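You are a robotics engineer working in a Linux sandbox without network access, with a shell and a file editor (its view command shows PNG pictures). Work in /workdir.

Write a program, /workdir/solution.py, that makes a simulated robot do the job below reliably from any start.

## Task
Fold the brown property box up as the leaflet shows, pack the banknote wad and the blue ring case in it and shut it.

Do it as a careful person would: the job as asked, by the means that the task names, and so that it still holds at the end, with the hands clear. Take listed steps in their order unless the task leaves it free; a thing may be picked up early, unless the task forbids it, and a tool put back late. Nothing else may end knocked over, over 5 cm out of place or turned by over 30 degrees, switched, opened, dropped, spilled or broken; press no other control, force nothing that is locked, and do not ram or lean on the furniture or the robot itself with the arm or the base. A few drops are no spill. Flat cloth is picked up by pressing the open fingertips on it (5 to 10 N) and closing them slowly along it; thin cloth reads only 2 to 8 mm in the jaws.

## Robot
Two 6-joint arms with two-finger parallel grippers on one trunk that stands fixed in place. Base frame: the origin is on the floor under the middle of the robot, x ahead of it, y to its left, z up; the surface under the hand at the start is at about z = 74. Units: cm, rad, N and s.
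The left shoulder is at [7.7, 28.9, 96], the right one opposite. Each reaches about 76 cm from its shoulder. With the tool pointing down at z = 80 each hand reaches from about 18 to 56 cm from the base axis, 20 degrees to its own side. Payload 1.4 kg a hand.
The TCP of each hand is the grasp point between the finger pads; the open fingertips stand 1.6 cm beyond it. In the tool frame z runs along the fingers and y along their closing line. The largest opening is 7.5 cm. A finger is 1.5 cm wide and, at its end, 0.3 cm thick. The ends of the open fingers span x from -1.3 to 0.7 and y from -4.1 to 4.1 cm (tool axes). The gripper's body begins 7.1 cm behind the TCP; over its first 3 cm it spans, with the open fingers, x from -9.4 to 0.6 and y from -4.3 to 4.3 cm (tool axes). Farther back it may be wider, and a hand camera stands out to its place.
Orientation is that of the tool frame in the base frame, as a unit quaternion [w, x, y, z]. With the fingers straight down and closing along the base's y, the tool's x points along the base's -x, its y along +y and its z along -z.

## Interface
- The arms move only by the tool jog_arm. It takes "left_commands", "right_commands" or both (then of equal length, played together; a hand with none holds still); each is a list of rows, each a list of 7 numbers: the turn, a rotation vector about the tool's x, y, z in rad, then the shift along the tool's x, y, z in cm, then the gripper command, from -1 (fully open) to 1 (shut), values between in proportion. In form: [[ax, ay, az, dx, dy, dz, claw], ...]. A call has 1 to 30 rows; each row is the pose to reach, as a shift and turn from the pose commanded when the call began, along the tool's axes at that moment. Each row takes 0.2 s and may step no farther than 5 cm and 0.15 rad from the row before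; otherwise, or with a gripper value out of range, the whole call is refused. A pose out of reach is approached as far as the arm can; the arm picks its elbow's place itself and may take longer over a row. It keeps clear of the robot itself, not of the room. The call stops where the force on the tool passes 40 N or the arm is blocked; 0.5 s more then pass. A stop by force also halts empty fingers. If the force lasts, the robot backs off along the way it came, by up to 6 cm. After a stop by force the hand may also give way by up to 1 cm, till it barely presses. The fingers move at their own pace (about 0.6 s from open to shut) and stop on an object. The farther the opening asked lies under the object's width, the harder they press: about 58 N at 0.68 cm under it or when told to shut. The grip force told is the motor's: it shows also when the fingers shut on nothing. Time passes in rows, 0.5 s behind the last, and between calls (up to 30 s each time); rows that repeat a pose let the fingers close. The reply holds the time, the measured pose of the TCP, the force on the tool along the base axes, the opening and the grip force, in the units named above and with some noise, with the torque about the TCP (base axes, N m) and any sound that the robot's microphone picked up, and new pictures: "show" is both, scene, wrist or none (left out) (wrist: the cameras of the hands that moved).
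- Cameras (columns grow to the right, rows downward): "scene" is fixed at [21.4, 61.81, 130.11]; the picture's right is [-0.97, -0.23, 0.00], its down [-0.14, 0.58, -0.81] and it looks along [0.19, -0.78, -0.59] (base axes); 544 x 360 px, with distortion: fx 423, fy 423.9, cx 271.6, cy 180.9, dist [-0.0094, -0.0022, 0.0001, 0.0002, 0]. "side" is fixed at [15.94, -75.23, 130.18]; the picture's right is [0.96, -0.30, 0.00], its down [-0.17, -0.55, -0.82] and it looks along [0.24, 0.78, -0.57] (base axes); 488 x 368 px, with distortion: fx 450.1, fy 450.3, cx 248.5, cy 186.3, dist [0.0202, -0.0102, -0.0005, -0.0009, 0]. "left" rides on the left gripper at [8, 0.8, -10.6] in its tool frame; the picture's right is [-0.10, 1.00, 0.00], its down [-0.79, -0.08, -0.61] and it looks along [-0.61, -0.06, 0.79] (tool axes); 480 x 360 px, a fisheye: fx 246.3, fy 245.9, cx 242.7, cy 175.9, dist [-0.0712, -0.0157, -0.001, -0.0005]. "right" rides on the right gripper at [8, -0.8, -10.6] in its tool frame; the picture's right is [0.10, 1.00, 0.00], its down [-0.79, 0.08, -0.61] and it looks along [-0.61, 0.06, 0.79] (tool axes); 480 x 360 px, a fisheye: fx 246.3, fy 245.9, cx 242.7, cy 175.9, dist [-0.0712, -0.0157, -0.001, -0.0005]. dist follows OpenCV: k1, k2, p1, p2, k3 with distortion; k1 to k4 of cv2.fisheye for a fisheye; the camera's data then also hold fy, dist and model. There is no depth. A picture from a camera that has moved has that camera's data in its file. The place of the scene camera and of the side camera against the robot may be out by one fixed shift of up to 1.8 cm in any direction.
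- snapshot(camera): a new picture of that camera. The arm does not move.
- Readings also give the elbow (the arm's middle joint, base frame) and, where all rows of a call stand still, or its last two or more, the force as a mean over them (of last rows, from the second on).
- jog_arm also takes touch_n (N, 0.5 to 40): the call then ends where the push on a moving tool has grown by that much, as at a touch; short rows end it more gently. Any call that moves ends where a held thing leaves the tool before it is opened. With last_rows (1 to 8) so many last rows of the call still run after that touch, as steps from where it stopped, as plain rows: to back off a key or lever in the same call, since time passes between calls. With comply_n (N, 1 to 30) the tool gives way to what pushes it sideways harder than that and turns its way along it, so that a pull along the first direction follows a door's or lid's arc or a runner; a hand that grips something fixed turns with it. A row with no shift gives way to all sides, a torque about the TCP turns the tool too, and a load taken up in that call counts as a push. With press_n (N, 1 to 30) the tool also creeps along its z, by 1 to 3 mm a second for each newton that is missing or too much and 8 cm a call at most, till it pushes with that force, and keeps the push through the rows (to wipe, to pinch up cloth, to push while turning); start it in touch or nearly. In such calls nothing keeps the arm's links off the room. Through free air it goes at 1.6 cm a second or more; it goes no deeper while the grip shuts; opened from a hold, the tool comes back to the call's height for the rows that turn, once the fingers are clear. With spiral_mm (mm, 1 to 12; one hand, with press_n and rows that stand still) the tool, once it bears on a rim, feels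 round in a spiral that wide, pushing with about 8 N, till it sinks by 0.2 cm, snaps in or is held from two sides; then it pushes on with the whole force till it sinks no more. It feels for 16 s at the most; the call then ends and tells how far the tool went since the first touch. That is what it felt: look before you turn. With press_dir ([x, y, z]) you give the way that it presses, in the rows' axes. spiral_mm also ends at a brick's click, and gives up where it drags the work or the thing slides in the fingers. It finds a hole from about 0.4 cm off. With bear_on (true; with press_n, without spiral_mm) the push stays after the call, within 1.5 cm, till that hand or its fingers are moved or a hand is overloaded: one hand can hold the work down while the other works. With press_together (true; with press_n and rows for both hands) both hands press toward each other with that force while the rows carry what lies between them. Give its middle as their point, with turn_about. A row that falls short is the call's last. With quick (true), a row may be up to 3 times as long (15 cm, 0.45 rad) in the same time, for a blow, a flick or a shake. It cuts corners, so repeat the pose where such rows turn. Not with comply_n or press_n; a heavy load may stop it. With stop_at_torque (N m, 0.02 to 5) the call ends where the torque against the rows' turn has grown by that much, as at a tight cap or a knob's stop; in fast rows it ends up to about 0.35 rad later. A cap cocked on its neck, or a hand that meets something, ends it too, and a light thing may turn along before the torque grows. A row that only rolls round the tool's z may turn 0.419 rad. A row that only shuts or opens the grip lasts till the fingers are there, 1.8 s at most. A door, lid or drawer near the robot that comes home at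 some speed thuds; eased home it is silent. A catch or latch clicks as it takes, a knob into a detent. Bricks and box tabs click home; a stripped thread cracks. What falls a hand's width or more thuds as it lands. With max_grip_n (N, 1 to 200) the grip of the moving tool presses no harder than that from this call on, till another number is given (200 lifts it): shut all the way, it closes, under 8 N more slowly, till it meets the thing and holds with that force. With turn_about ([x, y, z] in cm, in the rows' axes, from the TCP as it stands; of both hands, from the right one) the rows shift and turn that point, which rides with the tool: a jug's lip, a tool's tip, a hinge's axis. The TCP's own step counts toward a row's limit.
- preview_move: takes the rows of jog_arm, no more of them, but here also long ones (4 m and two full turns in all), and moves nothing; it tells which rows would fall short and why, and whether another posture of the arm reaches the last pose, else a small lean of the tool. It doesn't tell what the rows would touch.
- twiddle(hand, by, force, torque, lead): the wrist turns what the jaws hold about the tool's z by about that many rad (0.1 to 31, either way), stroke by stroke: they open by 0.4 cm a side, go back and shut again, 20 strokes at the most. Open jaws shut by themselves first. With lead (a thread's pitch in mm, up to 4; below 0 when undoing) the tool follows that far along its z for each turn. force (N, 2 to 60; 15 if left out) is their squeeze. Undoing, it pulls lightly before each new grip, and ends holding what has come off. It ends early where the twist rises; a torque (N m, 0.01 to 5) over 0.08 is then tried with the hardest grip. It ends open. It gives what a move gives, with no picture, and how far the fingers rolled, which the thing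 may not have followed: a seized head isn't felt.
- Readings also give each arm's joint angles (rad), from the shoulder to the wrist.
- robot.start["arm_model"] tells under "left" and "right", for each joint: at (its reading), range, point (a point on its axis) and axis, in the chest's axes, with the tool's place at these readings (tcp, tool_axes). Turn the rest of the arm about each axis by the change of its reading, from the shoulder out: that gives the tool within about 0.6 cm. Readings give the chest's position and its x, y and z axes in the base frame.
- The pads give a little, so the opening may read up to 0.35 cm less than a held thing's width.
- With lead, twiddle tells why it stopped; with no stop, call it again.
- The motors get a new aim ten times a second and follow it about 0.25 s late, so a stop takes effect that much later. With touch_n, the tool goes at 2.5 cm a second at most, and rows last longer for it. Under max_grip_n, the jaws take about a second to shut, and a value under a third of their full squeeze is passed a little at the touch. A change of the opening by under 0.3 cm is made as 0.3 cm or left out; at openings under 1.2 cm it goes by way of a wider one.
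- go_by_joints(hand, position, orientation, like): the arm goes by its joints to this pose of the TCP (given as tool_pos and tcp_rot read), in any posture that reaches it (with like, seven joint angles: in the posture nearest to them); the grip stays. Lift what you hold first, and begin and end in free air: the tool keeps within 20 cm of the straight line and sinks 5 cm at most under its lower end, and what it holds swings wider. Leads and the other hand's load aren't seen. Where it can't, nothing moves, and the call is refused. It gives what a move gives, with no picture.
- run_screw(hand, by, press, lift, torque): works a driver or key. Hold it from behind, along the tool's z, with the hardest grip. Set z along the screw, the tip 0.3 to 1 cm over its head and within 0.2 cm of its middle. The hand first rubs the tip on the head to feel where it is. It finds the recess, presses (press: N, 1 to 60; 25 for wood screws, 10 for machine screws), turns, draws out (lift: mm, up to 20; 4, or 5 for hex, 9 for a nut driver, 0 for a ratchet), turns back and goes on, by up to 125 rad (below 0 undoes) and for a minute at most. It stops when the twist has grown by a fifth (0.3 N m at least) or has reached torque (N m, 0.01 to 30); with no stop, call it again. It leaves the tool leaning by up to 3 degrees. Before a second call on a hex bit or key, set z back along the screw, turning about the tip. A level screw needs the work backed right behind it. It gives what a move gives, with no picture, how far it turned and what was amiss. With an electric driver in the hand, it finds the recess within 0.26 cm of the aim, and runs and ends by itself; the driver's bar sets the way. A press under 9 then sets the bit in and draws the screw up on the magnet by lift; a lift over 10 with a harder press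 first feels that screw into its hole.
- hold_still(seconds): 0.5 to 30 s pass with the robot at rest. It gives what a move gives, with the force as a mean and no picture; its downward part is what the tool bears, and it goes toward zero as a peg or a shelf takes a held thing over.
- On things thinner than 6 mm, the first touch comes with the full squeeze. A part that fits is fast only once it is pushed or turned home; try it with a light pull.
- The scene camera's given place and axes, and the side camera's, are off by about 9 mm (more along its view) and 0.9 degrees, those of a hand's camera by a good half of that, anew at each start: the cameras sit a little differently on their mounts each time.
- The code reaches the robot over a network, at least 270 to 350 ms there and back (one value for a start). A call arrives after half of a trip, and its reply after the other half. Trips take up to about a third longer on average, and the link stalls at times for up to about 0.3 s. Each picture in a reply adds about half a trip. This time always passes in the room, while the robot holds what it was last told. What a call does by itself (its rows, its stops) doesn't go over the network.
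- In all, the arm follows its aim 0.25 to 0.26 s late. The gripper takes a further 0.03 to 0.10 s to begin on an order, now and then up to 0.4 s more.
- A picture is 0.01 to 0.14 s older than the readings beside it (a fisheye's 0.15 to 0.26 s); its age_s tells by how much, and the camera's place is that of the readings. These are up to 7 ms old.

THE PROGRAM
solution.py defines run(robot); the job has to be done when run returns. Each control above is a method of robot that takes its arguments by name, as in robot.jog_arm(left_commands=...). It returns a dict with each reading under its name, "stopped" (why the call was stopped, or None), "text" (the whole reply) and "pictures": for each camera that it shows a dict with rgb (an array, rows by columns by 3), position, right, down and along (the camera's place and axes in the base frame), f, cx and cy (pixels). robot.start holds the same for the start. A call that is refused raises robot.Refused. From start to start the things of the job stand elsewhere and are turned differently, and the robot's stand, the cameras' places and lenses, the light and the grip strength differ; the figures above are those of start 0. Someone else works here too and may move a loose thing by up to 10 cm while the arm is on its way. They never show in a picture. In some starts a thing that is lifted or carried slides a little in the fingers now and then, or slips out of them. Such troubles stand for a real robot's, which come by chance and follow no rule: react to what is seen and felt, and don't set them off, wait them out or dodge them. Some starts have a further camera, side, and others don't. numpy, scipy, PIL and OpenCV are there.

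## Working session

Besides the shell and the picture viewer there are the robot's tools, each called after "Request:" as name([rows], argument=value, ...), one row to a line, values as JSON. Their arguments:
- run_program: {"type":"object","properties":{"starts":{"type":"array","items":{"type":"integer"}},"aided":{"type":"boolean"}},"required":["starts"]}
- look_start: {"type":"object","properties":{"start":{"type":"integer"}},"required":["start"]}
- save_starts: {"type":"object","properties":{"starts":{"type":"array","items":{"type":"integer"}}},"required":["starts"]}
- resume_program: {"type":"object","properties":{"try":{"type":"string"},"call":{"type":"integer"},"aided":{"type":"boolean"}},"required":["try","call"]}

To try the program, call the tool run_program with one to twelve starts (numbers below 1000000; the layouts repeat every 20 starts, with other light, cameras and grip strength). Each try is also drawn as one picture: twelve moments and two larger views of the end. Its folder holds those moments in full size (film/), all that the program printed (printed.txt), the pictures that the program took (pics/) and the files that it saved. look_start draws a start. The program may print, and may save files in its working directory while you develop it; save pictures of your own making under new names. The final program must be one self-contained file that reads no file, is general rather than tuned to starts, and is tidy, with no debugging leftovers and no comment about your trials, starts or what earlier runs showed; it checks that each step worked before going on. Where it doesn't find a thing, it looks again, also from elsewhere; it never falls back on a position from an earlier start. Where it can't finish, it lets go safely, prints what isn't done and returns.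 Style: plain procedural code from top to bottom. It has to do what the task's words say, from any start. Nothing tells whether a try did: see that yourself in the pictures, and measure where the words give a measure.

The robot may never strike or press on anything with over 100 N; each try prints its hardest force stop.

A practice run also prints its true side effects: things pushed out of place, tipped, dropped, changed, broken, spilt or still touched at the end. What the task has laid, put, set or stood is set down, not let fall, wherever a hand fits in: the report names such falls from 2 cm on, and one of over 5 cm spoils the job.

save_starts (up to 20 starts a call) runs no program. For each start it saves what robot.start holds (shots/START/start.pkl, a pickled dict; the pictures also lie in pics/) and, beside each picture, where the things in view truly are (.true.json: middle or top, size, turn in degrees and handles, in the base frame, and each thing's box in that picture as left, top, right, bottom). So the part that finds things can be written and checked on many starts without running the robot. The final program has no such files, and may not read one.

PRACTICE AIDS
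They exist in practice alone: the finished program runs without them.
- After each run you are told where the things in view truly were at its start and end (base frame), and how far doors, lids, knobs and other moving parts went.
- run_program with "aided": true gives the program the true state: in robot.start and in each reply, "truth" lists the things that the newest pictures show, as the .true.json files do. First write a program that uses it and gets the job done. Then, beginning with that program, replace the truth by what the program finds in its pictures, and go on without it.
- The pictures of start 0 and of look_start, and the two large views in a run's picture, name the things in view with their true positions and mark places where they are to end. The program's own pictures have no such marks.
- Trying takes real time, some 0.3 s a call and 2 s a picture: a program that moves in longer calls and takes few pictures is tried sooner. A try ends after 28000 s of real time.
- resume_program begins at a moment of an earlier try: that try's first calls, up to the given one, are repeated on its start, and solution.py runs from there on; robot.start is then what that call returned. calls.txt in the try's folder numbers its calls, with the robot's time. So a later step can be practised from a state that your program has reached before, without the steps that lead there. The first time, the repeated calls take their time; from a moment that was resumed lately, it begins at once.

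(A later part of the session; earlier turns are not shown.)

```bash
cd /workdir && sed -n 1,330p src/d_steps.py
```

```text
# ---------------------------------------------------------------- hand poses and holds

def grip(h, camera, lean, pitch=0.0, yaw=0.0):
    """Fingers down with the camera 'in' (over the box), 'out' or 'near' (toward the robot); then the hand
    leans out to its own side, is pitched toward the robot and yawed toward it, all in degrees."""
    s = SIDE[h]
    R = aim(-EZ, {'in': -s * EY, 'out': s * EY, 'near': -EX}[camera])
    leaning, pitching = turn(EX, -s * lean), turn(EY, -pitch)
    return turn(EZ, s * yaw) @ (leaning @ pitching if camera == 'near' else pitching @ leaning) @ R


def spot(h, u, v, z):
    """A point of the box frame, with v counted toward the hand's own side."""
    return np.array([u, SIDE[h] * v, z], float)


def wanted(h):
    """The hand's last waypoint in the box frame: point, orientation, opening."""
    p, R, gap, _ = S['want'][h]
    return apply(inv(S['box']), p), S['box'][:3, :3].T @ R, gap


def anchor(h):
    """Goes on from where the fingertips have really got to."""
    S['want'][h] = (apply(S['box'], tip(h)),) + S['want'][h][1:]
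    return tip(h)


def lowest(R):
    """How far the shut fingertips reach under the point between them."""
    return max(-0.6 * R[2, 0], 0.5 * R[2, 0]) + 0.27 * abs(R[2, 1])


def landing(p, R, gap, force):
    """Waypoints that set the fingertips down on the point p, and only then press."""
    p = p + (lowest(R) - 0.2) * EZ
    return [at(p + EZ, R, gap), at(p + 0.4 * EZ, R, gap), at(p, R, gap), at(p, R, gap), at(p, R, gap, -force * EZ)]


def braced(h, points):
    """Ways for both hands, by which the holding hand pushes back as hard as this one pushes."""
    p, R, gap, push = S['want'][OTHER[h]]
    return {h: points, OTHER[h]: [(p, R, gap, push * EZ - 0.7 * point[3] * [1, 1, 0]) for point in points]}


def follow(h, points, limit=3.0):
    """Pushes along the waypoints, aiming beyond each by what the fingertips fell short before."""
    lead, before = np.zeros(3), wanted(h)[0]
    for p, *rest in points:
        for _ in range(5):
            go({h: [at(p + lead, *rest)]})
            short = p - tip(h)
            rep(f'f {p.round(1)} err {(tip(h) - p).round(1)} g{gap_of(h)} F{felt(h).round()}')
            lead = lead + 0.7 * short
            lead *= min(1, limit / np.linalg.norm(lead))
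            if np.linalg.norm(felt(h)) > 14:
                raise Failed('the card jammed')
            if short @ unit(p - before) < 0.45:
                break
        before = p


def rise(*hands, height=7):
    ways = {}
    for h in hands:
        p, R, gap = wanted(h)
        ways[h] = [at(p, R, gap), at(p + 0.5 * EZ, R, gap), at(p + height * EZ, R, gap)]
    go(ways, step=2, rest=0)


def let_go(h, gap=3, out=7):
    """Opens the jaws to the gap and draws them back."""
    p, R, shut = wanted(h)
    gap = max(gap, shut)
    S['hold'][h] = None
    go({h: [at(p, R, shut), at(p, R, gap), at(p, R, gap), at(p - out * R[:, 2], R, gap)]}, step=1.5, max_grip_n=200)


def release(h):
    """Ends the hold that a hand has on the box, if any."""
    if S['hold'][h] == 'pin':
        S['hold'][h] = None
        rise(h, height=3)
    elif S['hold'][h]:
        let_go(h, 1.6 if S['hold'][h] == 'wing' else 3)


def pin(h, u, v, R, gap, force):
    """Holds the card down on the table with the fingertips."""
    release(h)
    p = spot(h, u, v, CARD)
    travel(h, at(p + 3 * EZ, R, gap))
    go({h: landing(p, R, gap, force)}, step=2)
    S['hold'][h] = 'pin'


def expect(name, low, high):
    if not low <= S['fold'][name] <= high:
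        raise Failed(f'the {name} crease stands at {S["fold"][name]:.0f} degrees')


# ---------------------------------------------------------------- picking up and setting down

GRASP, HOVER = 0.6, 5.0  # heights of the fingertips


def best_grasp(name, pitches, widest):
    """The hand, place, orientation and width by which an item is taken most easily."""
    x, y, yaw = S['items'][name]
    h = 'left' if y > 0 else 'right'
    options = []
    for k, pitch in product(range(4), pitches):
        base, R, width = on_table(x, y, yaw + 90 * (k + 1)), grip(h, 'near', 0, pitch), ITEMS[name][k % 2]
        (q, low), (_, high) = (posture(h, at(z * EZ, R, base=base)) for z in (GRASP, HOVER))
        if width <= widest and min(low, high) > 0.1 and clearances(h, q, OPEN, *in_the_way(OTHER[h]))[1] > 1:
            options.append((min(low, high) + 0.3 * base[0, 0] - width, (h, base, R, width)))
    if not options:
        raise Failed(f'the {name} is out of reach')
    return max(options, key=lambda option: option[0])[1]


def holds(h, width):
    return abs(gap_of(h) - width) < 0.7


def look_at_item(name):
    """Looks at an item from close by, and seeks it anew if it is not where it was. Tells whether it was there."""
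    x, y, _ = S['items'][name]
    h = 'left' if y > 0 else 'right'
    dx, dy, _ = [x, y, 0] - S['arm'][h]['point'][0]
    travel(h, at([-5, 0, 12], grip(h, 'near', 0, 25), OPEN, base=on_table(x, y, np.degrees(np.arctan2(dy, dx)))), rest=2)
    place = fit_item([trace_edges(look(h)[0])], name, S['items'][name])
    if place is None:
        find_item(name, look(*S['slip']))
    else:
        S['items'][name] = place
    return place is not None or np.hypot(*S['items'][name][:2] - [x, y]) < 0.7


def pick(name, pitches=(33,), widest=6):
    """Takes an item by its sides and lifts it a little. Gives the hand, its orientation and the width held."""
    for _ in range(8):
        if not look_at_item(name):
            continue
        h, base, R, width = best_grasp(name, pitches, widest)
        travel(h, at(HOVER * EZ, R, OPEN, base=base))
        go({h: [at(GRASP * EZ, R, OPEN, base=base)]})
        go({h: [at(GRASP * EZ, R, 0, base=base)]}, rest=5, max_grip_n=20); rep('grip', h)
        if holds(h, width):
            go({h: [at((GRASP + 1.2) * EZ, R, 0, base=base)]})
            return h, R, width
        go({h: [at(z * EZ, R, OPEN, base=base) for z in (GRASP, HOVER)]}, step=2, max_grip_n=200)
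    raise Failed(f'the {name} could not be picked up')


def set_down(h, base, R, width, height):
    """Lowers what the hand holds, lets go of it and rises."""
    go({h: [at(GRASP * EZ, R, 0, base=base)]})
    gap = max(width, gap_of(h)) + 0.8
    go({h: [at(GRASP * EZ, R, gap, base=base)]}, rest=3)
    go({h: [at(height * EZ, R, gap, base=base)]}, step=2, max_grip_n=200)


def put_aside(name, h, R, width):
    """Sets the item that a hand holds where the hands do not pass while they fold the box."""
    goal = on_table(45, SIDE[h] * 39.5, 0 if width < 6 else -SIDE[h] * 45)
    go({h: [at((GRASP + 1.2) * EZ, R, 0, base=goal)]}, step=2)
    set_down(h, goal, R, width, HOVER)
    S['items'][name] = place_of(goal) + [0, 0, 90 * (width < 6)]


def park(name):
    for _ in range(5):
        if abs(S['items'][name][1]) > 37.5:
            return
        h, R, width = pick(name, (0, 15, 33, 45), 7)
        put_aside(name, h, R, width)
        look_at_item(name)
        travel(h, home(h))
    raise Failed(f'the {name} could not be set aside')


def pack(name):
    """Sets an item down in its own half of the box."""
    v = 2.9 if name == WAD else -3.3
    for _ in range(5):
        h, R, width = pick(name)
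        beside = spot(h, -1, 18, GRASP + 1.2)
        go({h: [at(beside, R)]}, step=2)
        see_box([OTHER[h]])
        travel(OTHER[h], home(OTHER[h]))
        way = [at(p, R) for p in (beside, beside + 5.6 * EZ, (-1, v, 7.4), (0, v, 7))]
        if holds(h, width):
            go({h: way}, step=2)
            look(h)  # dev
        if holds(h, width):
            go({h: [at((0, v, GRASP), R)]}); rep('down', h)
            if tip(h)[2] > GRASP + 1:
                go({h: way[::-1]}, step=2)
                put_aside(name, h, R, width)
                continue
            set_down(h, S['box'] @ frame(p=v * EY), R, width, 9)
            del S['items'][name]
            travel(h, home(h))
            return
        rise(h, height=4)
    raise Failed(f'the {name} could not be set in the box')


# ---------------------------------------------------------------- laying the blank out

# Fingertip point, way of the fingers and side of the camera, for the left hand.
STUDY = np.array([[(2, 8, 15), (0.1, -0.1, -1), (-0.3, 1, 0)],
                  [(6, 0, 11), (0.45, -0.1, -1), (-1, 0, 0)],
                  [(3, 2, 7), (0.1, -0.8, -1), (-1, 0, 0)],
                  [(6, 10, 7), (0.3, -1, -0.9), (-0.3, -1, 0)],
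                  [(-6, 3, 7), (-0.25, -0.3, -1), (0, 1, 0)],
                  [(8, 4, 7), (0.5, -0.4, -1), (0.3, 1, 0)],
                  [(0, 15, 7), (0.0, 0.2, -1), (-1, 0, 0)]])


def clear_place(x, swept):
    """The place nearest to (x, 0) at which these points of the box frame keep off the leaflet."""
    shifts = [(back, y) for back, y in product(np.arange(0, 9.5, 0.5), (0, 3, 6, 8)) if back < 3 or y >= 6]
    for back, y in sorted(shifts, key=lambda shift: shift[0] + 0.3 * shift[1]):
        place = on_table(x - back, y, 0)
        if off_leaflet(apply(place, swept)) > 1.5:
            break
    return place


def plan_places():
    """Chooses where the box is worked on: within reach and well on the table, which begins some way before the blank."""
    x = S['places'][0][0]
    near = np.clip(x - 9, 36, 40)
    S['flat'] = clear_place(near, [(24.5, v, 0) for v in range(-7, 27, 3)] + [(18, -12, 0)])
    S['upright'] = clear_place(near, [(18.5, v, 0) for v in range(-24, 25, 3)])
    S['work'] = on_table(np.clip(x - 6, 38, 44), 0, 0)
    note('places', place_of(S['flat']), place_of(S['upright']), place_of(S['work']))


def drag_hold(h):
    """Where a hand presses on the blank to slide it: farther out, the closer the blank lies to the robot's plate."""
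    x = apply(S['box'], spot(h, 1, 11, 0))[0]
    u, v, yaw = (np.interp(x, [19, 24, 30], values) for values in ((8, 3.5, 1), (7.5, 10, 11), (25, 30, 40)))
    return spot(h, u, v, CARD), S['box'][:3, :3].T @ grip(h, 'out', 25, yaw=yaw)


def slide(goal, force):
    """Slides the box to its goal under the fingertips of both hands, which press on it."""
    start, end = place_of(S['box']), place_of(goal)
    held = {h: anchor(h) for h in HANDS}
    pulls = {h: force * (0.5 * unit(apply(goal, p) - apply(S['box'], p)) - EZ) for h, p in held.items()}
    places = [on_table(*(start + s * (end - start))) for s in (0, 0.25, 0.5, 0.75, 1)]
    go({h: [(apply(B, held[h]), S['want'][h][1], 0.0, pulls[h]) for B in places] for h in HANDS})
    S['box'] = goal
    for _ in range(4):
        lags = {h: goal[:3, :3] @ (held[h] - tip(h)) * [1, 1, 0] for h in HANDS}
        rep(f'lags {lags}')
        if max(np.linalg.norm(lag) for lag in lags.values()) < 0.25:
            break
        go({h: [(S['want'][h][0] + lags[h],) + S['want'][h][1:]] for h in HANDS})
    go({h: [at(tip(h), wanted(h)[1], 0, -force * EZ)] for h in HANDS}, rest=0)


def lies_at(goal, slack=1.0):
    off = place_of(inv(goal) @ S['box'])
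    return np.hypot(*off[:2]) < 1.2 * slack and abs(off[2]) < 3 * slack


def drag_blank(goal):
    """Brings the blank to where both hands can work on it."""
    for _ in range(4):
        if lies_at(goal):
            return
        points = {h: drag_hold(h) for h in HANDS}
        swing({h: [at(p + 7 * EZ, R)] for h, (p, R) in points.items()}, rest=0)
        go({h: landing(p, R, 0, 5) for h, (p, R) in points.items()}, step=2)
        slide(goal, 5)
        S['places'].append(place_of(goal))
        rise(*HANDS)
        swing({h: [at(spot(h, 2, 12, 14), grip(h, 'out', 10, yaw=20), OPEN)] for h in HANDS}, rest=2)
        if not any([add_view(view, 15) for view in look(*HANDS)]) and not any([add_view(view, 15) for view in survey(1)]):
            raise Failed('the flat box was lost from view')
        calibrate()
    raise Failed('the flat box could not be slid into reach')


def lay_out():
    views = find_blank()
    find_leaflet(views)
    for name in ITEMS:
        find_item(name, views)
    study_blank(STUDY[:3])
    find_leaflet(views)
    plan_places()


# ---------------------------------------------------------------- the back wall

def catch_edge(h, R, edge, inward, force):
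    """Sets the shut fingertips on the table beside an edge of the card and pushes against that edge."""
    outside = edge - 1.1 * inward
    travel(h, at(outside + 2.5 * EZ, R))
    go({h: landing(outside, R, 0, 3)})
    p = anchor(h)
    go({h: [at(p, R, 0, -EZ), at(p + 0.8 * inward, R, 0, 2 * inward - EZ)]}, step=0.3)
    for push in (3, force):
        if np.linalg.norm(anchor(h) - edge) > 2:
            break
        go(braced(h, [at(tip(h), R, 0, push * inward - 2 * EZ)]))
    return anchor(h)


def pry_wing(h):
    """Bends a wing of the lid up off the table, by pushing on its edge and lifting that by friction."""
    o = OTHER[h]
    edge, inward = spot(h, 15.7, 12, 0), spot(h, 0, -1, 0)
    if not lies_at(S['flat'], 2):
        drag_blank(S['flat'])
    travel(h, home(h))
    pin(o, 14.5, 5, grip(o, 'out', 40, 10), 6, 16)
    see_box([h])
    if not lies_at(S['flat'], 2):
        raise Failed('the flat box has moved')
    for _ in range(10):
        p = catch_edge(h, grip(h, 'near', -3, 20), edge, inward, 6)
        go({h: [at(p + z * EZ, grip(h, 'near', lean, 20), 0, 6 * inward + lift * EZ)
                for lean, z, lift in ((8, 0.1, -0.5), (14, 1.0, 0.7), (20, 1.7, 0.5))]}, step=0.4)
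        lifted = felt(h) @ inward > 1.5
```

```bash
cd /workdir && sed -n 330,641p src/d_steps.py
```

```text
        lifted = felt(h) @ inward > 1.5
        rep(f'pry {p - edge} {tip(h) - p} {felt(h)}')
        R = wanted(h)[1]
        go(braced(h, [at(tip(h), R), at(edge - 2 * inward + 2.5 * EZ, R)]))
        if lifted:
            break
    see_box([h], {h + ' wing': (15, 12)})
    expect(h + ' wing', 11, 60)


def lid_point(h, a, r, v):
    return spot(h, DEEP, v, 0) + turn(-EY, a) @ [r, 0, 0]


def lift_lid(h):
    """Takes the raised wing in the jaws and lifts the lid by it, so that the back crease breaks."""
    def point(lid, gap, reach=2.8):
        T = panel_poses({**S['fold'], 'back': lid, 'lid': 0, h + ' wing': 27})[h + ' wing']
        return at(apply(T, spot(h, 15.6, WING + reach, CARD / 2)), turn(-EY, lid) @ grip(h, 'near', 62, 5), gap)
    o = OTHER[h]
    if S['fold'][h + ' wing'] < 11:
        pry_wing(h)
    R = grip(h, 'near', 62, 5)
    travel(h, at(spot(h, 15.6, 14, 2.5), R, 2.6))
    pin(o, -1, 4, grip(o, 'out', 40, 5), 4, 16)
    go({h: [at(spot(h, 15.6, v, 1.4), R, 2.6) for v in (12.5, 9.9)]})
    go({h: [point(0, 0)]}, rest=3); rep('pinched', h)
    go({h: [point(a, 0) for a in (15, 30, 45, 62)]}); rep('up', h)
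    go({h: [point(45, 0), point(28, 0), point(28, 3), point(28, 3), point(28, 3, 7)]})
    see_box([h], {'back': (26, 12), h + ' wing': (22, 8)})
    expect('back', 16, 60)


def raise_back(h):
    """Pushes the back wall over almost flat, from where it springs back upright."""
    def point(a, r):
        R = grip(h, 'near', np.interp(a, [15, 40, 90, 145], [70, 78, 75, 62]), np.interp(a, [35, 90], [20, 0]))
        return at(lid_point(h, a, r, 6.5), R)
    o = OTHER[h]
    pin(o, 0, 16.5, grip(o, 'out', 41), 7, 18)
    travel(h, at(spot(h, 17, 14, 1.8), grip(h, 'near', 70, 20)))
    go({h: [point(a, r) for a, r in ((9, 12), (25, 11), (45, 9.5), (65, 8), (90, 7), (120, 5.5), (145, 4.5), (170, 4.2))]}, step=0.8)
    p, R, _ = wanted(h)
    go({h: [at(p, R, 0, -3 * EZ)]}); rep('press', h)
    go({h: [at(lid_point(h, a, r, 6.5), R) for a, r in ((160, 4.2), (120, 4.2), (90, 4.2), (60, 4.2), (30, 5.5))]}, step=0.6)
    go({h: [at(spot(h, 10, 16, 4), R)]}, step=2)
    see_box([h], {'back': (80, 20), h + ' wing': (26, 10)})
    expect('back', 65, 100)


def flatten_wing(h):
    """Bends the pried wing back into the plane of the lid, out of the way of the side wall."""
    def point(back, a, r, gap):
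        wing = panel_poses({**S['fold'], 'back': back, h + ' wing': a})[h + ' wing']
        return at(apply(wing, spot(h, 15, WING + r, 0)), turn(SIDE[h] * EZ, a) @ grip(h, 'out', 30), gap)
    if not S['hold'][OTHER[h]]:
        pin(OTHER[h], 0, 16.5, grip(OTHER[h], 'out', 41), 7, 18)
    back, bent = S['fold']['back'], S['fold'][h + ' wing']
    travel(h, point(back, bent, 6, 4.5))
    go({h: [point(back, bent, 2.7, 4.5), point(back, bent, 2.7, 1.5), point(88, bent, 2.7, 1.5), point(88, bent, 2.7, 0)]}, rest=2)
    go({h: [point(88, a, 2.7, 0) for a in (0, -15, -27)]}, rest=2); rep('turned')
    go({h: [point(88, *rest) for rest in ((-15, 2.7, 0), (-5, 2.7, 0), (-5, 2.7, 4), (-5, 2.7, 4), (-5, 7, 4))]})
    see_box([h], {h + ' wing': (0, 12), 'back': (84, 6)})
    expect(h + ' wing', -25, 12)


def on_lid(h, angle, gap, out=0, push=0):
    """The waypoint with the jaws round the lid and one of its wings, or so far out from there."""
    R = grip(h, 'out', 60, angle - 90)
    return at(lid_point(h, angle, 9, 7) - out * R[:, 2], R, gap, -push * EZ)


def hold_lid(h, angle, goal=None):
    """Takes the upright lid in the jaws, slides the box to a goal and holds it down with the lid at the angle."""
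    now = S['fold']['back'] + 0.45 * S['fold']['lid']
    if S['hold'][h] != 'lid':
        release(h)
        travel(h, on_lid(h, now, 5, 8))
        go({h: [on_lid(h, now, 5), on_lid(h, now, 0)]}, rest=3); rep('pinched', h)
        S['hold'][h] = 'lid'
    release(OTHER[h])
    go({h: [on_lid(h, angle, 0)]}, rest=0)
    if goal is not None:
        S['box'] = goal
    go({h: [on_lid(h, angle, 0), on_lid(h, angle, 0, push=10)]})
    see_box([OTHER[h]], {'back': (angle, 6)}, 1.0)


# ---------------------------------------------------------------- the front wall and the ears

def on_front(h, angle, gap, tilt=0, reach=2.4, push=0):
    """The waypoint with the jaws round the front wall, which stands at this angle to the table while the floor
    is tilted up about the back crease."""
    crease = DEEP * EX + turn(EY, tilt) @ spot(h, -2 * DEEP, 4, CARD / 2)
    return at(crease + turn(EY, angle) @ [-reach, 0, 0], grip(h, 'out', 35, 90 - angle), gap, -push * EZ)


def tip_back(h):
    """Pushes the lid down on the table, so that the floor stands up with the front wall on top."""
    if not lies_at(S['flat'], 2):
        hold_lid(h, 84, S['flat'])
    release(h)
    R = grip(h, 'out', 35, 20)
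    travel(OTHER[h], home(OTHER[h]))
    travel(h, at(lid_point(h, 110, 11, 5), R))
    go({h: [at(lid_point(h, a, 11, 5), R) for a in (90, 70, 50, 30)]}, step=0.6, rest=4)
    go({h: [at(spot(h, 14, 14, 10), R)]}, step=2)
    see_box([h], {'floor': (85, 36), 'back': (85, 10)}, 1.5)
    expect('floor', 65, 105)


def raise_front(h):
    """Takes the front wall of the box that lies on its back, and bends it while setting the box down again."""
    if S['fold']['floor'] < 65:
        tip_back(OTHER[h])
    tilt, start = S['fold']['floor'], place_of(S['box'])
    travel(OTHER[h], home(OTHER[h]))
    travel(h, on_front(h, tilt, 6, tilt, 8))
    go({h: [on_front(h, tilt, 6, tilt), on_front(h, tilt, 0, tilt)]}, rest=3); rep('pinched', h)
    S['hold'][h] = 'front'
    go({h: [on_front(h, 62, 0, 62), on_front(h, 62, 0, 62, push=4), on_front(h, 90, 0, 50, push=4)]}); rep('bent', h)
    way = []
    for a, part in ((35, 0.5), (17, 1), (0, 1)):
        S['box'] = on_table(*start + part * (place_of(S['work']) - start))
        way.append(on_front(h, 90, 0, a, push=1))
    go({h: way + [on_front(h, 80, 0), on_front(h, 80, 0, push=12)]}); rep('down', h)
    see_box([OTHER[h]], {'floor': (0, 1), 'front': (80, 8), 'back': (85, 8)}, 1.5)
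    expect('front', 65, 100)


def hold_front(h, angle):
    """Takes the front wall in the jaws, stands it at the angle and holds the box down by it, in its working place."""
    now = S['fold']['front']
    if S['hold'][h] != 'front':
        release(h)
        travel(h, on_front(h, now, 4.5, reach=7.5))
        go({h: [on_front(h, now, 4.5), on_front(h, now, 0)]}, rest=3); rep('pinched', h)
        S['hold'][h] = 'front'
        release(OTHER[h])
    p, R, _ = wanted(h)
    T = hinge((-DEEP, 0, 0), EY, np.radians(angle - now))
    if not lies_at(S['work'], 1.5):
        go({h: [at(p, R)]}, rest=0)
        S['box'] = S['work']
    go({h: [at(apply(T, p), T[:3, :3] @ R), at(apply(T, p), T[:3, :3] @ R, 0, -12 * EZ)]})
    see_box([OTHER[h]], {'front': (angle, 6), 'back': (S['fold']['back'], 5)}, 1.0)


def fold_ear(h, wall):
    """Sweeps an ear of the 'back' or 'front' wall inward, far enough for it to spring back square."""
    name, end = f'{h} {wall} ear', 1 if wall == 'back' else -1
    crease = spot(h, end * (DEEP + 0.2), EAR, 2.0 if end > 0 else 1.6)

    def point(a, more=0):
        if end > 0:
            R = grip(h, 'near', *(np.interp(a, [20, 90, 140], ends) for ends in ((60, 55, 42), (0, 5, 35), (0, 25, 42))))
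        else:
            R = grip(h, 'out', np.interp(a, [40, 150], [35, 40]), np.interp(a, [40, 150], [8, -10]))
        r = np.interp(a, [40, 90], [3.6, 3.3]) + more
        return crease + r * spot(h, -end * np.sin(np.radians(a)), np.cos(np.radians(a)), 0), R
    if wall == 'back':
        hold_lid(OTHER[h], 84, S['upright'])
    else:
        hold_front(OTHER[h], 80)
    first = S['fold'][name] - 35
    travel(h, at(*point(first, 2)))
    go({h: [at(*point(a)) for a in (first, -30, -10, 15) if a >= first]})
    follow(h, [point(a) for a in (40, 65, 90, 115, 135, 150, 162, 168) if a > first], 2); rep('swept', h)
    go({h: [at(*point(a)) for a in (140, 110, 80, 60)] + [at(*point(50, 2.5))]})
    see_box([h], {name: (96, 25)})
    expect(name, 78, 125)


# ---------------------------------------------------------------- the side walls

def jaws(h, inner, outer):
    """The waypoint that puts the two fingertips at these places (v, z)."""
    (v, z), (dv, dz) = np.add(inner, outer) / 2, np.subtract(outer, inner)
    return spot(h, -1.5, v, z), grip(h, 'near', np.degrees(np.arctan2(-dz, dv)), 16), np.hypot(dv, dz)


def in_wall(h, v, lean, gap, push=0, z=1.1):
    """The waypoint with the jaws round a side wall."""
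    return at(spot(h, -1.5, v, z), grip(h, 'near', lean, 16), gap, -push * EZ)


def seat_tab(h):
    """Squeezes the rolled wall lightly and rocks it: one way lifts its tab over the floor, the other draws it into its slot."""
    S['heard'] = ''
    go({h: [in_wall(h, 7.9, -7, 2.8)]})
    go({h: [in_wall(h, 7.9, -7, 0)]}, rest=5, max_grip_n=8); rep('f shut', h)
    for _ in range(3):
        go({h: [in_wall(h, 8.1, 3, 0)]}, step=0.3); rep('f out', h)
        go({h: [in_wall(h, 8.35, 0, 0), in_wall(h, 8.5, -4, 0, 6), in_wall(h, 8.6, -9, 0, 10)]}, step=0.3, rest=2); rep('in', h)
        if 'click' in S['heard']:
            go({h: [in_wall(h, 8.35, 0, gap, z=z) for gap, z in ((0, 1.1), (3, 1.1), (3, 1.1), (3, 7))] + [in_wall(h, 16, 20, 3, z=9)]}, max_grip_n=200)
            see_box([h], {f'{h} {name}': (90, 3) for name in ('outer', 'top', 'inner', 'front ear', 'back ear')})
            return
    raise Failed(f'the {h} wall did not click home')


def roll_side(h):
    """Gets the fingers under a side flap, stands it up and rolls it over the ears until its tab is home."""
    o = OTHER[h]
    hold_front(o, 88)
    R = grip(h, 'near', 70, 0)
    if S['fold']['back'] < 82:
        travel(h, at(spot(h, 10, 12, 4), R))
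        go({h: [at(spot(h, u, 6.5, 4), R) for u in (8, 5.3)]}); rep('nudged', h)
        go({h: [at(spot(h, 8, 6.5, 4), R), at(spot(h, 10, 14, 4), R)]}, step=0.6); rep('left')
    R = grip(h, 'near', 55, 28)
    travel(h, at(spot(h, 0, 22, 1.5), R))
    held = wanted(o)
    tilted = S['box'] @ hinge(spot(o, 0, WIDE, 0), SIDE[h] * EX, np.radians(8))
    go({o: [at(*held, -2 * EZ), at(*held, -2 * EZ, base=tilted)]})
    go({h: [at(spot(h, 0, 20, 0.6), R), at(spot(h, 0, 16.5, 0.6), R), at(spot(h, 0, 16.5, 2), R)]})
    go({o: [at(*held, -2 * EZ), at(*held, -12 * EZ)]})
    go({h: [at(*jaws(h, *pair)) for pair in [((15.8, 3.2), (16.3, 2.4)), ((14, 5.4), (15.5, 2.7)), ((11.8, 7), (13.8, 3)),
                                             ((9.5, 7.6), (11.8, 3)), ((8.2, 7.9), (10.4, 3))]]}); rep('up', h)
    follow(h, [jaws(h, *pair) for pair in [((6.8, 7.9), (9.2, 3)), ((5.8, 7.1), (8.8, 3)), ((5.3, 6), (8.7, 3)), ((5.2, 4.8), (8.7, 3)), ((5.4, 3.8), (8.7, 2.8)),
                                         ((5.9, 2.9), (8.7, 2.5)), ((6.5, 2.2), (8.7, 2.1))]], 4); rep('rolled', h)
    seat_tab(h)


# ---------------------------------------------------------------- the lid

def round_wing(h, a, beyond=0, push=0, fold=None):
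    """The waypoint with one finger behind the lid and the other behind its wing, which is folded by a degrees."""
    along, front = turn(EZ, a)[:2] @ [beyond + np.interp(a, [120, 170], [2.9, 2.3]), -0.3, 0]
    rear = min(front, -np.interp(a, [100, 140], [1, 0.1]))
    lid = panel_poses({**S['fold'], **(fold or {})})['lid']
    p = spot(h, DEEP + HIGH + 4.9, WING + 0.1 + along, (front + rear) / 2)
    return apply(lid, p), lid[:3, :3] @ turn(EY, 90) @ grip(h, 'out', 72), front - rear, push * lid[:3, :3] @ turn(SIDE[h] * EX, a) @ EZ


def clamp_wing(h):
    """Folds a wing flat against the lid and keeps both in the jaws."""
    first = S['fold'][h + ' wing'] - 25
    travel(h, at(*round_wing(h, first / 2, 3.5)))
    go({h: [at(*round_wing(h, a)) for a in (first, 5)]})
    follow(h, [round_wing(h, a, push=np.interp(a, [45, 110], [2, 1])) for a in (30, 45, 60, 75, 90, 112, 135, 155)], 4)
    go({h: [at(*round_wing(h, 178)[:2])]}, rest=5, max_grip_n=20); rep('clamped', h)
    S['hold'][h] = 'wing'


def fold_wings(h):
    o = OTHER[h]
    hold_lid(o, 88, S['work'])
    clamp_wing(h)
    go({h: [at(*wanted(h), -10 * EZ)]})
    release(o)
    see_box([o], {h + ' wing': (170, 3), 'lid': (0, 8)})
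    clamp_wing(o)
    go({k: [at(*round_wing(k, 178, fold={'back': 90, 'lid': lid})[:2], 0, -3 * EZ) for lid in (10, 25, 38, 45)] for k in HANDS}, max_grip_n=200); rep('lid', *HANDS)
    let_go(h, 1.8)
    see_box([h], {h + ' wing': (103, 12), o + ' wing': (170, 3), 'lid': (45, 10)}, 1.0)


def round_corner(h, lid, tuck, push=0.0):
    """The waypoint with one finger on the tuck flap and the other over the lid, or on it once the flap is folded."""
    poses = panel_poses({**S['fold'], 'back': 90, 'lid': lid, 'tuck': tuck})
    far = apply(poses['lid'], spot(h, DEEP + HIGH + 6.3, 2.5, -0.1))
    near = apply(poses['tuck'], spot(h, DEEP + HIGH + LID + 3.2, 2.5, -0.1))
    du, _, dz = far - near
    dz = max(dz, 0.25 * du)
    return (near + [du / 2, 0, dz / 2], grip(h, 'out', 25, np.degrees(np.arctan2(dz, du))), np.hypot(du, dz),
            push * poses['tuck'][:3, 2])


def fold_tuck(h):
    o = OTHER[h]
    p, R, _ = wanted(o)
    travel(h, home(h))
    S['box'] = on_table(41, 4, 15)
    go({o: [at(p, R, 0, -EZ)]}, rest=0)
    go({o: [at(p, R, 0, -5 * EZ)]})
    see_box([h], {'lid': (45, 8)}, 1.0)
    lid = S['fold']['lid'] + S['fold']['back'] - 90
    p, R, gap, _ = round_corner(h, lid, 0)
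    travel(h, at(p + 3 * EZ, R, gap))
    go({h: [at(p + 0.5 * EZ, R, gap)]})
    for a, push in ((25, 3.5), (50, 3.5), (75, 3.5), (95, 3), (114, 3)):
        go(braced(h, [at(*round_corner(h, lid + 1, a, push))])); rep(f'tuck {a}', h)


def straddle(h, near, far):
    """The waypoint that puts the two fingertips at these places (u, z) over the box."""
    (u, z), (du, dz) = np.add(near, far) / 2, np.subtract(far, near)
    return spot(h, u, 2.5, z), grip(h, 'out', 25, np.degrees(np.arctan2(dz, du))), np.hypot(du, dz)


def on_top(h, lid, above=0.0, push=0):
    """The waypoint with the shut fingertips on the lid, which is shut by so many degrees."""
    p = apply(panel_poses({**S['fold'], 'back': 90, 'lid': lid})['lid'], spot(h, DEEP + HIGH + 7, 0, -0.3 - above))
    return at(p, grip(h, 'out', 20, 5), 0, -push * EZ)


def shut_lid(h):
    o = OTHER[h]
    held, lid = {k: S['want'][k] for k in HANDS}, S['fold']['lid'] + S['fold']['back'] - 90
    for a in (54, 62, 69):
        T = S['box'] @ hinge((DEEP, 0, HIGH), -EY, np.radians(a - lid)) @ inv(S['box'])
        go({k: [at(*held[k][:3], base=T)[:3] + held[k][3:]] for k in HANDS}); rep(f'lid {a}', h, o)
    go({k: [at(*wanted(k), -EZ)] for k in HANDS})
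    let_go(o, 1.4); rep('o left')
    for near, far, push in (((-4.6, 5.7), (-1.1, 7), 2), ((-5.6, 6.1), (-1.3, 6.3), 3), ((-6, 6.3), (-1.5, 5.15), 3), ((-6, 6.3), (-1.5, 5.15), 8)):
        go({h: [at(*straddle(h, near, far), -push * EZ)]}); rep(f'shut', h)
    rise(h, height=5)
    see_box(HANDS, {'lid': (88, 18), 'tuck': (88, 4), h + ' wing': (103, 4), o + ' wing': (103, 4)}, 1.0)
    expect('lid', 85, 100)
```

```bash
cd /workdir && cat src/c_u_items.py src/y_exp.py src/y_trial.py src/z_dbg.py; cat build.py last.sh
```

```text
def box_state():
    return np.r_[place_of(S['box']), [S['fold'][name] for name in PANELS]]


def viewpoint(h, k):
    """The k-th place from which a hand's camera has the box in view."""
    way = unit(np.multiply(VIEWS[k], [1, SIDE[h], 1]))
    p = S['box'][:3, 3] + [2, 0, 4] - 16 * way
    return at([max(p[0], 29), p[1], p[2]], aim(way, [-1, -0.4 * SIDE[h], 0]), OPEN, base=np.eye(4))


def see_box(free, folds=None, moved=0.6):
    """Measures the box's place and folds, looking with the free hands from place after place until it is sure.
    folds gives the expected angle of each crease that was worked on, and how far that may be off."""
    guess, doubt = box_state(), np.r_[moved, moved, 4 * moved, [3.5 if abs(S['fold'][name]) > 10 else 1.2 for name in PANELS]]
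    doubt[3] = 0.3
    changed = [3 + list(PANELS).index(name) for name in folds or {}]
    for i, expected in zip(changed, (folds or {}).values()):
        guess[i], doubt[i] = expected
    S['fold'], views = dict(zip(PANELS, guess[3:])), []
    for k in range(len(VIEWS)):
        for h in free:
            travel(h, viewpoint(h, k), rest=2)
        views += [trace_edges(view) for view in look(*(free if k else S['slip']))]
        state, spread, share = fit_shape(views, BOX, guess, doubt)
        state, share = judge(views, guess, doubt, state, spread, share)  # dev
        if share > 0.72 - 0.06 * k and (spread[changed] < 5 + 2 * k).all():
            S['box'], S['fold'] = on_table(*state[:3]), dict(zip(PANELS, state[3:]))
            return
        doubt[:3] = np.maximum(doubt[:3], [4.5, 4.5, 12])
    raise Failed('the box was lost from view')


# ---------------------------------------------------------------- the things to pack, and the leaflet

WAD, CASE = 'banknote wad', 'ring case'
ITEMS = {WAD: (5.2, 6.6, 1.8), CASE: (4.6, 4.6, 2.4)}
SHAPES = {name: block_shape(*size) for name, size in ITEMS.items()}


def beside_box(view):
    """1 where the picture shows neither the robot nor the box."""
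    mask = unhidden(view)
    pixels = project(view, camera_pose(view), placed(BOX, box_state()))
    for face in BOX['faces']:
        cv2.fillConvexPoly(mask, pixels[face].round().astype(np.int32), 0)
    return mask


def map_points(mask):
    (x0, y0), _, pitch = AREA
    return np.argwhere(mask)[:, ::-1] * pitch + [x0, y0]


def coloured(view, name):
    """Where a picture has an item's colour."""
    red, green, blue = np.moveaxis(view['rgb'], -1, 0)
    return blue > 1.15 * red + 5 if name == CASE else (green > 0.78 * red) & (blue < 1.02 * red) & (green > 25)


def find_leaflet(views):
    """Notes the part of the table that the leaflet stands on or hides: a large white area behind the box."""
    votes = np.zeros((2,) + AREA[1][::-1], np.float32)
    for view in views:
        red, green, blue = np.moveaxis(view['rgb'], -1, 0)
        free = beside_box(view)
        white = coloured(view, WAD) & (blue > 0.75 * red) & (green > 0.8 * np.average(green, weights=view['warm'] + 1e-6))
        sheet = (plan_view(view, white * free, *AREA, TABLE + 0.5) > 0.5).astype(np.uint8)
        outlines, sheet = cv2.findContours(sheet, cv2.RETR_EXTERNAL, cv2.CHAIN_APPROX_SIMPLE)[0], 0 * sheet
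        for outline in outlines:
            if cv2.contourArea(outline) * AREA[2] ** 2 > 80:
                cv2.fillConvexPoly(sheet, cv2.convexHull(outline), 1)
        votes += [sheet, plan_view(view, view['warm'] * free, *AREA, TABLE + 0.5) * (1 - sheet)]
    points = map_points(cv2.morphologyEx((votes[0] > votes[1]).astype(np.uint8), cv2.MORPH_OPEN, np.ones((9, 9))))
    S['leaflet'] = np.vstack([points[points[:, 0] > S['box'][0, 3] + 10], [200, 0]])


def off_leaflet(P):
    return cdist(np.atleast_2d(P)[:, :2], S['leaflet']).min()


def patches(views, name):
    """Places where a patch of an item's colour and size lies on the wood, the likeliest first."""
    votes = np.zeros((3,) + AREA[1][::-1], np.float32)
    for view in views:
        tinted, free = coloured(view, name), beside_box(view)
        votes += [plan_view(view, image * free, *AREA, TABLE + ITEMS[name][2]) for image in (tinted, view['warm'] * ~tinted, 1)]
    radius = AREA[2] * np.hypot(*np.mgrid[-15:16, -15:16])
    disc, ring = ([cv2.filter2D(vote, -1, kernel / kernel.sum()) for vote in votes] for kernel in (radius < 2.3, abs(radius - 6) < 1))
    score = disc[0] / (disc[2] + 0.3) * (ring[1] / (ring[2] + 0.1)) ** 2
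    peaks = (score == cv2.dilate(score, np.ones((17, 17)))) & (score > 0.15)
    return [p for p in map_points(peaks)[np.argsort(-score[peaks])] if 18 < p[0] < 75 and off_leaflet(p) > 1.5][:3]


def fit_item(views, name, near):
    """An item's place, where its edges and its colour are seen near a point or a place; else None."""
    place, _, share = fit_shape(views, SHAPES[name], np.r_[near, 0][:3], np.array([0.8, 0.8, 90 if len(near) < 3 else 10]))
    top = apply(on_table(*place), corners(*[np.linspace(-1.8, 1.8, 5)] * 2, ITEMS[name][2:]))
    tint = max(sample(coloured(view, name) * view['free'], project(view, view['pose'], top), 0).mean() for view in views)
    note('item', name, near, place, share, tint, item_error(name, place))
    return place if share > 0.6 and tint > 0.2 and share + 0.2 * tint > 0.82 else None


def find_item(name, views):
    """Seeks an item on the table: in the views given, then from one place after another."""
    for k in range(len(SURVEY) + 1):
        views = [trace_edges(view) for view in (survey(k - 1) if k else views)]
        for near in patches(views, name):
            place = fit_item(views, name, near)
            if place is not None:
                S['items'][name] = place
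                return
    raise Failed(f'the {name} was not found')


def surroundings():
    """Points on the items that lie on the table, and on the leaflet, which leans back."""
    foot = S['leaflet'][np.unique(S['leaflet'][:, 1], return_index=True)[1][::4]]
    return np.vstack([np.c_[foot + [0.4 * z, 0], np.full(len(foot), TABLE + z)] for z in range(0, 30, 4)]
                     + [placed(SHAPES[name], place) for name, place in S['items'].items()])


def clear_hands():
    for h in HANDS:
        release(h)
    for h in HANDS:
        travel(h, home(h))


STAGES = [('find', lay_out), ('park', lambda: [park(n) for n in ITEMS]), ('drag', lambda: drag_blank(S['flat'])), ('study', lambda: study_blank(STUDY)),
          ('lid', lambda: lift_lid('left')), ('back', lambda: raise_back('left')), ('flatten', lambda: flatten_wing('left')),
          ('bear', lambda: fold_ear('right', 'back')), ('bear2', lambda: fold_ear('left', 'back')), ('front', lambda: raise_front('left')),
          ('ear', lambda: fold_ear('right', 'front')), ('ear2', lambda: fold_ear('left', 'front')),
          ('roll', lambda: roll_side('left')), ('roll2', lambda: roll_side('right')), ('pack', lambda: (clear_hands(), pack(WAD))), ('pack2', lambda: pack(CASE)),
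          ('wings', lambda: fold_wings('left')), ('tuck', lambda: fold_tuck('left')), ('shut', lambda: shut_lid('left')), ('clear', clear_hands), ('end', None)]
def trace(tag, Rf, N, steps, gap=0, off=np.zeros(3), edge=np.array([15.7, 12, 0]), name='left wing', stop=9):
    """Rf(lean); steps: (lean, z, lift force); off: contact point in the tool frame relative to the tip"""
    h, inward = 'left', -EY
    R = Rf(steps[0][0]); outside = edge - 1.1 * inward - R @ off * [1, 1, 0]
    travel(h, at(outside + 2.5 * EZ, R, gap))
    go({h: landing(outside - (R @ off * EZ if gap else 0), R, gap, 3)})
    p = anchor(h); z0 = (p + R @ off)[2]
    go({h: [at(p, R, gap, -EZ), at(p + 0.8 * inward, R, gap, 2 * inward - EZ)]}, step=0.3)
    for push in (3, N):
        go(braced(h, [at(anchor(h), R, gap, push * inward - 2 * EZ)]))
    c = anchor(h) + R @ off
    out = f'{tag} z0 {z0:.2f}:'
    for lean, z, lift in steps:
        R = Rf(lean)
        go({h: [at(c + z * EZ - R @ off, R, gap, N * inward + lift * EZ)]}, step=0.4)
        Q = S['box'][:3, :3].T @ tool(h)[:3, :3]; e = tip(h) + Q @ off - edge; a = true_fold().get(name, -1)
        out += f' {np.degrees(np.arctan2(-Q[1, 2], -Q[2, 2])):.0f}/{100 * e[1]:.0f}/{100 * (e[2] - z0):.0f}={a:.1f}'
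        if a > stop or e[1] < -0.8: break
    note(out, 'OK' if a > stop else 'x')
    if a > stop:
        R = Rf(steps[0][0])
        go({h: [at(c - R @ off, R, gap, 3 * inward - EZ)]}, step=0.4)
    go(braced(h, [at(tip(h), R, gap), at(edge - 2 * inward + 2.5 * EZ - R @ off, R, gap)]))
    if true_fold().get(name, 0) > 0.3:
        R = grip(h, 'near', 0, 20); p = edge + inward
        go({h: [at(p + 2.5 * EZ, R)] + landing(p, R, 0, 8) + [at(p, R), at(p + 2.5 * EZ, R)]}); note('  flat', true_fold().get(name))


def trials():
    h = 'left'
    pin('right', 14.5, 5, grip('right', 'out', 40, 10), 6, 16)
    see_box([h])
    near = lambda pitch: lambda lean: grip(h, 'near', lean, pitch)
    up = lambda lean, l0=None: [(lean if l0 is None else l0, 0, -2)] + [(lean, z, f) for z, f in ((0, -2), (0, -1), (0.05, -.3), (.15, 0), (.25, .2), (.4, .4), (.6, .6), (.8, .8), (1.1, 1))]
    side = np.array([0, -0.28, 0])
    trace('A', near(20), 6, [(-3, 0, -2), (2, 0.05, -1.3), (5, .07, -.9), (8, 0.1, -0.5), (9, .25, -.3), (10, .4, -.1), (12, .7, .3), (14, 1, .7)], off=side)
    trace('B p20 l3', near(20), 6, up(3, -3), off=side)
    trace('B p0 l3', near(0), 6, up(3, -3), off=side)
    trace('B p0 l9', near(0), 6, up(9, -3), off=side)
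    trace('B p0 l3 N10', near(0), 10, up(3, -3), off=side)
    trace('B p0 l9 N3', near(0), 3, up(9, -3), off=side)
    for lean in (-6, -1):
        trace(f'E l{lean}', lambda lean: grip(h, 'in', lean, 0), 6, up(lean, -6), off=np.array([0.6, 0, 0]))
    for lean in (3, 8):
        trace(f'F l{lean}', near(0), 6, up(lean), gap=7, off=np.array([0, 3.5, 0]))


STAGES[4:4] = [('lid', trials), ('end', None)]
import sys, pickle, io, builtins, base64, zlib, traceback, time
np.set_printoptions(precision=2, suppress=True, linewidth=220)
OUT = io.StringIO()
LOG = []
SHORT = {'front wall': 'front', 'back wall': 'back', 'lid': 'lid', 'tuck flap': 'tuck'}
for _s in HANDS:
    for _n, _k in (('outer wall', 'outer'), ('wall top', 'top'), ('inner wall', 'inner'), ('front ear', 'front ear'), ('back ear', 'back ear'), ('lid wing', 'wing')):
        SHORT[_s + ' ' + _n] = _s + ' ' + _k
TRUTH = {}
OLD = {}
CALL0 = [0]
SHOWN = {}


def print(*a, **k):
    builtins.print(*a, **k, file=OUT)


def note(*a):
    print(f'[{CALL0[0] + len(LOG)}]', *[round(float(x), 2) if isinstance(x, (float, np.floating)) else x for x in a])


def true_fold():
    f = {SHORT[n[19:]]: t for n, t in TRUTH.items() if 'moves' in t}
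    out = {k: t['now'] for k, t in f.items()}
    for k, t in f.items():
        if k.endswith('ear') and k.split()[1] not in out and TRUTH.get('brown property box', {}).get('tilt', 9) < 2:
            a = np.array(t['axis']) * SIDE[k.split()[0]]
            out[k.split()[1]] = round(float(np.degrees(np.arctan2(abs(a[2]), np.sign(a[0]) * np.hypot(*a[:2])))), 1)
    return out


def abbr(k):
    return ''.join(w[0] for w in k.split()).upper() if ' ' in k else k


def rep(tag='', *hands):
    b = TRUTH.get('brown property box')
    s = tag
    if b:
        where = f" box {b['centre']} y{b['yaw'] + 90:.0f} t{b['tilt']} "
        s += (where if where != SHOWN.get('box') else ' ') + ' '.join(f'{abbr(k)}={v:.3g}' for k, v in sorted(true_fold().items()) if abs(v - SHOWN.get(k, 0)) > 0.8)
        SHOWN.update({k: v for k, v in true_fold().items() if abs(v - SHOWN.get(k, 0)) > 0.8}, box=where)
    for h in hands:
        s += f" | {h[0]} tip {tip(h)} err {tip(h) - apply(inv(S['box']), S['want'][h][0])} gap {gap_of(h)}"
    if s.strip() != 'see': note(s)


class Spy:
    def __init__(self, robot):
        self.robot, self.start, self.Refused = robot, robot.start, robot.Refused

    def __getattr__(self, name):
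        def call(**k):
            r = getattr(self.robot, name)(**k)
            if r.get('truth'):
                if name != 'snapshot': OLD.update(TRUTH); TRUTH.clear()
                TRUTH.update({t['name']: t for t in r['truth']})
            e = dict({a: b for a, b in r.items() if a != 'pictures'}, call=name, pics=list(r.get('pictures') or {}))
            if e['pics']:
                e['S'] = pickle.dumps({a: ({x: y for x, y in b.items() if x not in ('pictures', 'truth')} if a == 'now' else b) for a, b in S.items() if a not in ('robot', 'bright', 'views', 'heard')})
            LOG.append(e)
            if name != 'snapshot':
                extra = [l for l in r['text'].split('\n') if not l.startswith(('t:', 'left_', 'right_', 'chest', 'stops so far', 'left joints', 'right joints'))]
                if extra: note('>>', extra)
            return r
        return call


def checkpoint(name):
    st = {a: b for a, b in S.items() if a not in ('robot', 'heard')}
    st['now'] = {a: b for a, b in S['now'].items() if a != 'pictures'}
    if name not in ('find', 'park', 'drag'): st['bright'] = {}
    st['heard'] = ''
    pickle.dump((CALL0[0] + len(LOG), st), open(f'ck_{name}.pkl', 'wb'))
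    note('== before', name)


def run(robot):
    spy = Spy(robot)
    TRUTH.update({t['name']: t for t in robot.start.get('truth') or []})
    t0 = time.process_time()
    try:
        if RESUME:
            CALL0[0], st = pickle.loads(zlib.decompress(base64.b64decode(RESUME)))
            S.update(st, robot=spy)
        else:
            begin(spy)
        names = [n for n, _ in STAGES]
        for name, stage in STAGES[names.index(FIRST) if FIRST else 0:]:
            checkpoint(name)
            if name == LAST: break
            stage()
            rep('after ' + name)
    except Exception:
        print(' < '.join(f'{f.name}:{f.lineno}' for f in traceback.extract_tb(sys.exc_info()[2])[:0:-1]), repr(sys.exc_info()[1]))
    finally:
        note('cpu', time.process_time() - t0)
        pickle.dump(LOG, open('log.pkl', 'wb'))
        open('out.txt', 'w').write(OUT.getvalue())


def true_box():
    b = TRUTH.get('brown property box')
    if b and b['tilt'] > 10:
        return np.r_[TRUTH['brown property box back wall']['pivot'][:2] - DEEP * S['box'][:2, 0], place_of(S['box'])[2] - S['gauge'][2]]
    A, B = ([np.zeros(2)], [b['centre'][:2]]) if b else ([], [])
    for n, p in (('left outer wall', (0, WIDE)), ('right outer wall', (0, -WIDE)), ('front wall', (-DEEP, 0)), ('back wall', (DEEP, 0))):
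        if 'brown property box ' + n in TRUTH:
            A.append(p); B.append(TRUTH['brown property box ' + n]['pivot'][:2])
    A, B = np.array(A) @ [1, 1j], np.array(B) @ [1, 1j]
    a = np.degrees(np.angle(np.vdot(A - A.mean(), B - B.mean())))
    if b: a = np.clip(a, b['yaw'] + 89.5, b['yaw'] + 90.5) if len(A) > 2 else b['yaw'] + 90
    c = B.mean() - np.exp(1j * np.radians(a)) * A.mean()
    return np.array([c.real, c.imag, a])


def item_error(name, place):
    t = TRUTH.get({WAD: WAD, CASE: 'blue ring case'}[name])
    m = 180 if name == WAD else 90
    return t and np.r_[place[:2] - t['centre'][:2], (place[2] - t['yaw'] + m / 2) % m - m / 2]


def judge(views, guess, doubt, state, spread, share):
    names = list(PANELS)
    shown = ' '.join(f'{abbr(n)}={state[3 + i]:.0f}~{spread[3 + i]:.0f}' for i, n in enumerate(names) if doubt[3 + i] > 4)
    true = None
    if 'brown property box' in TRUTH:
        S.setdefault('gauge', place_of(S['box']) - true_box())
        fold = {**true_fold(), 'floor': TRUTH['brown property box']['tilt']}
        true = np.r_[true_box() + S['gauge'], [fold.get(n, np.nan) for n in names]]
        e = np.nan_to_num(state - true)
        shown += f' err {e[:3]} ' + ' '.join(f'{abbr(n)}{e[3 + i]:+.0f}' for i, n in enumerate(names) if abs(e[3 + i]) > 6)
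    LOG[-1]['fit'] = dict(guess=guess, doubt=doubt.copy(), state=state, true=true, count=len(views), by=sys._getframe(2).f_code.co_name)
    if true is not None and (np.hypot(*e[:2]) > 1 or abs(e[2]) > 4 or np.abs(e[3:][doubt[3:] > 4]).max(initial=0) > 14):
        state, share, shown = state - e, 1.0, shown + ' OVERRULED'
    note(f'see q{share:.2f}', shown)
    return state, share


#!/usr/bin/env python3
# build.py [first] [last] [rundir]  : dev build; resumes from checkpoint 'first' of rundir, stops before 'last'
import sys,glob,base64,zlib,pickle
a=sys.argv[1:]+['-']*3;first,last,run=[None if x=='-' else x for x in a[:3]]
src=''.join(open(f).read() for f in sorted(glob.glob('/workdir/src/*.py')))
res=None
if first:
    f=sorted(glob.glob(f'/workdir/runs/{run or ""}*/ck_{first}.pkl'))[-1];b=open(f,'rb').read();res=base64.b64encode(zlib.compress(b)).decode()
    print('resume',f.split('/')[-2],'call',pickle.loads(b)[0])
open('/workdir/solution.py','w').write(src+f'\nFIRST, LAST, RESUME = {first!r}, {last!r}, {res!r}\n')
compile(src,'s','exec')
#!/bin/bash
# last.sh [width] [grep pattern]: output of all tries of the last run
D=$(ls -d /workdir/runs/* | tail -1); ln -sfn $D /workdir/L
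for d in ${D%_start*}_start*; do echo "## ${d##*/}"; grep -v -e '^$' -e '== before' $d/out.txt | grep -E "${2:-.}" | cut -c1-${1:-220}; done
```

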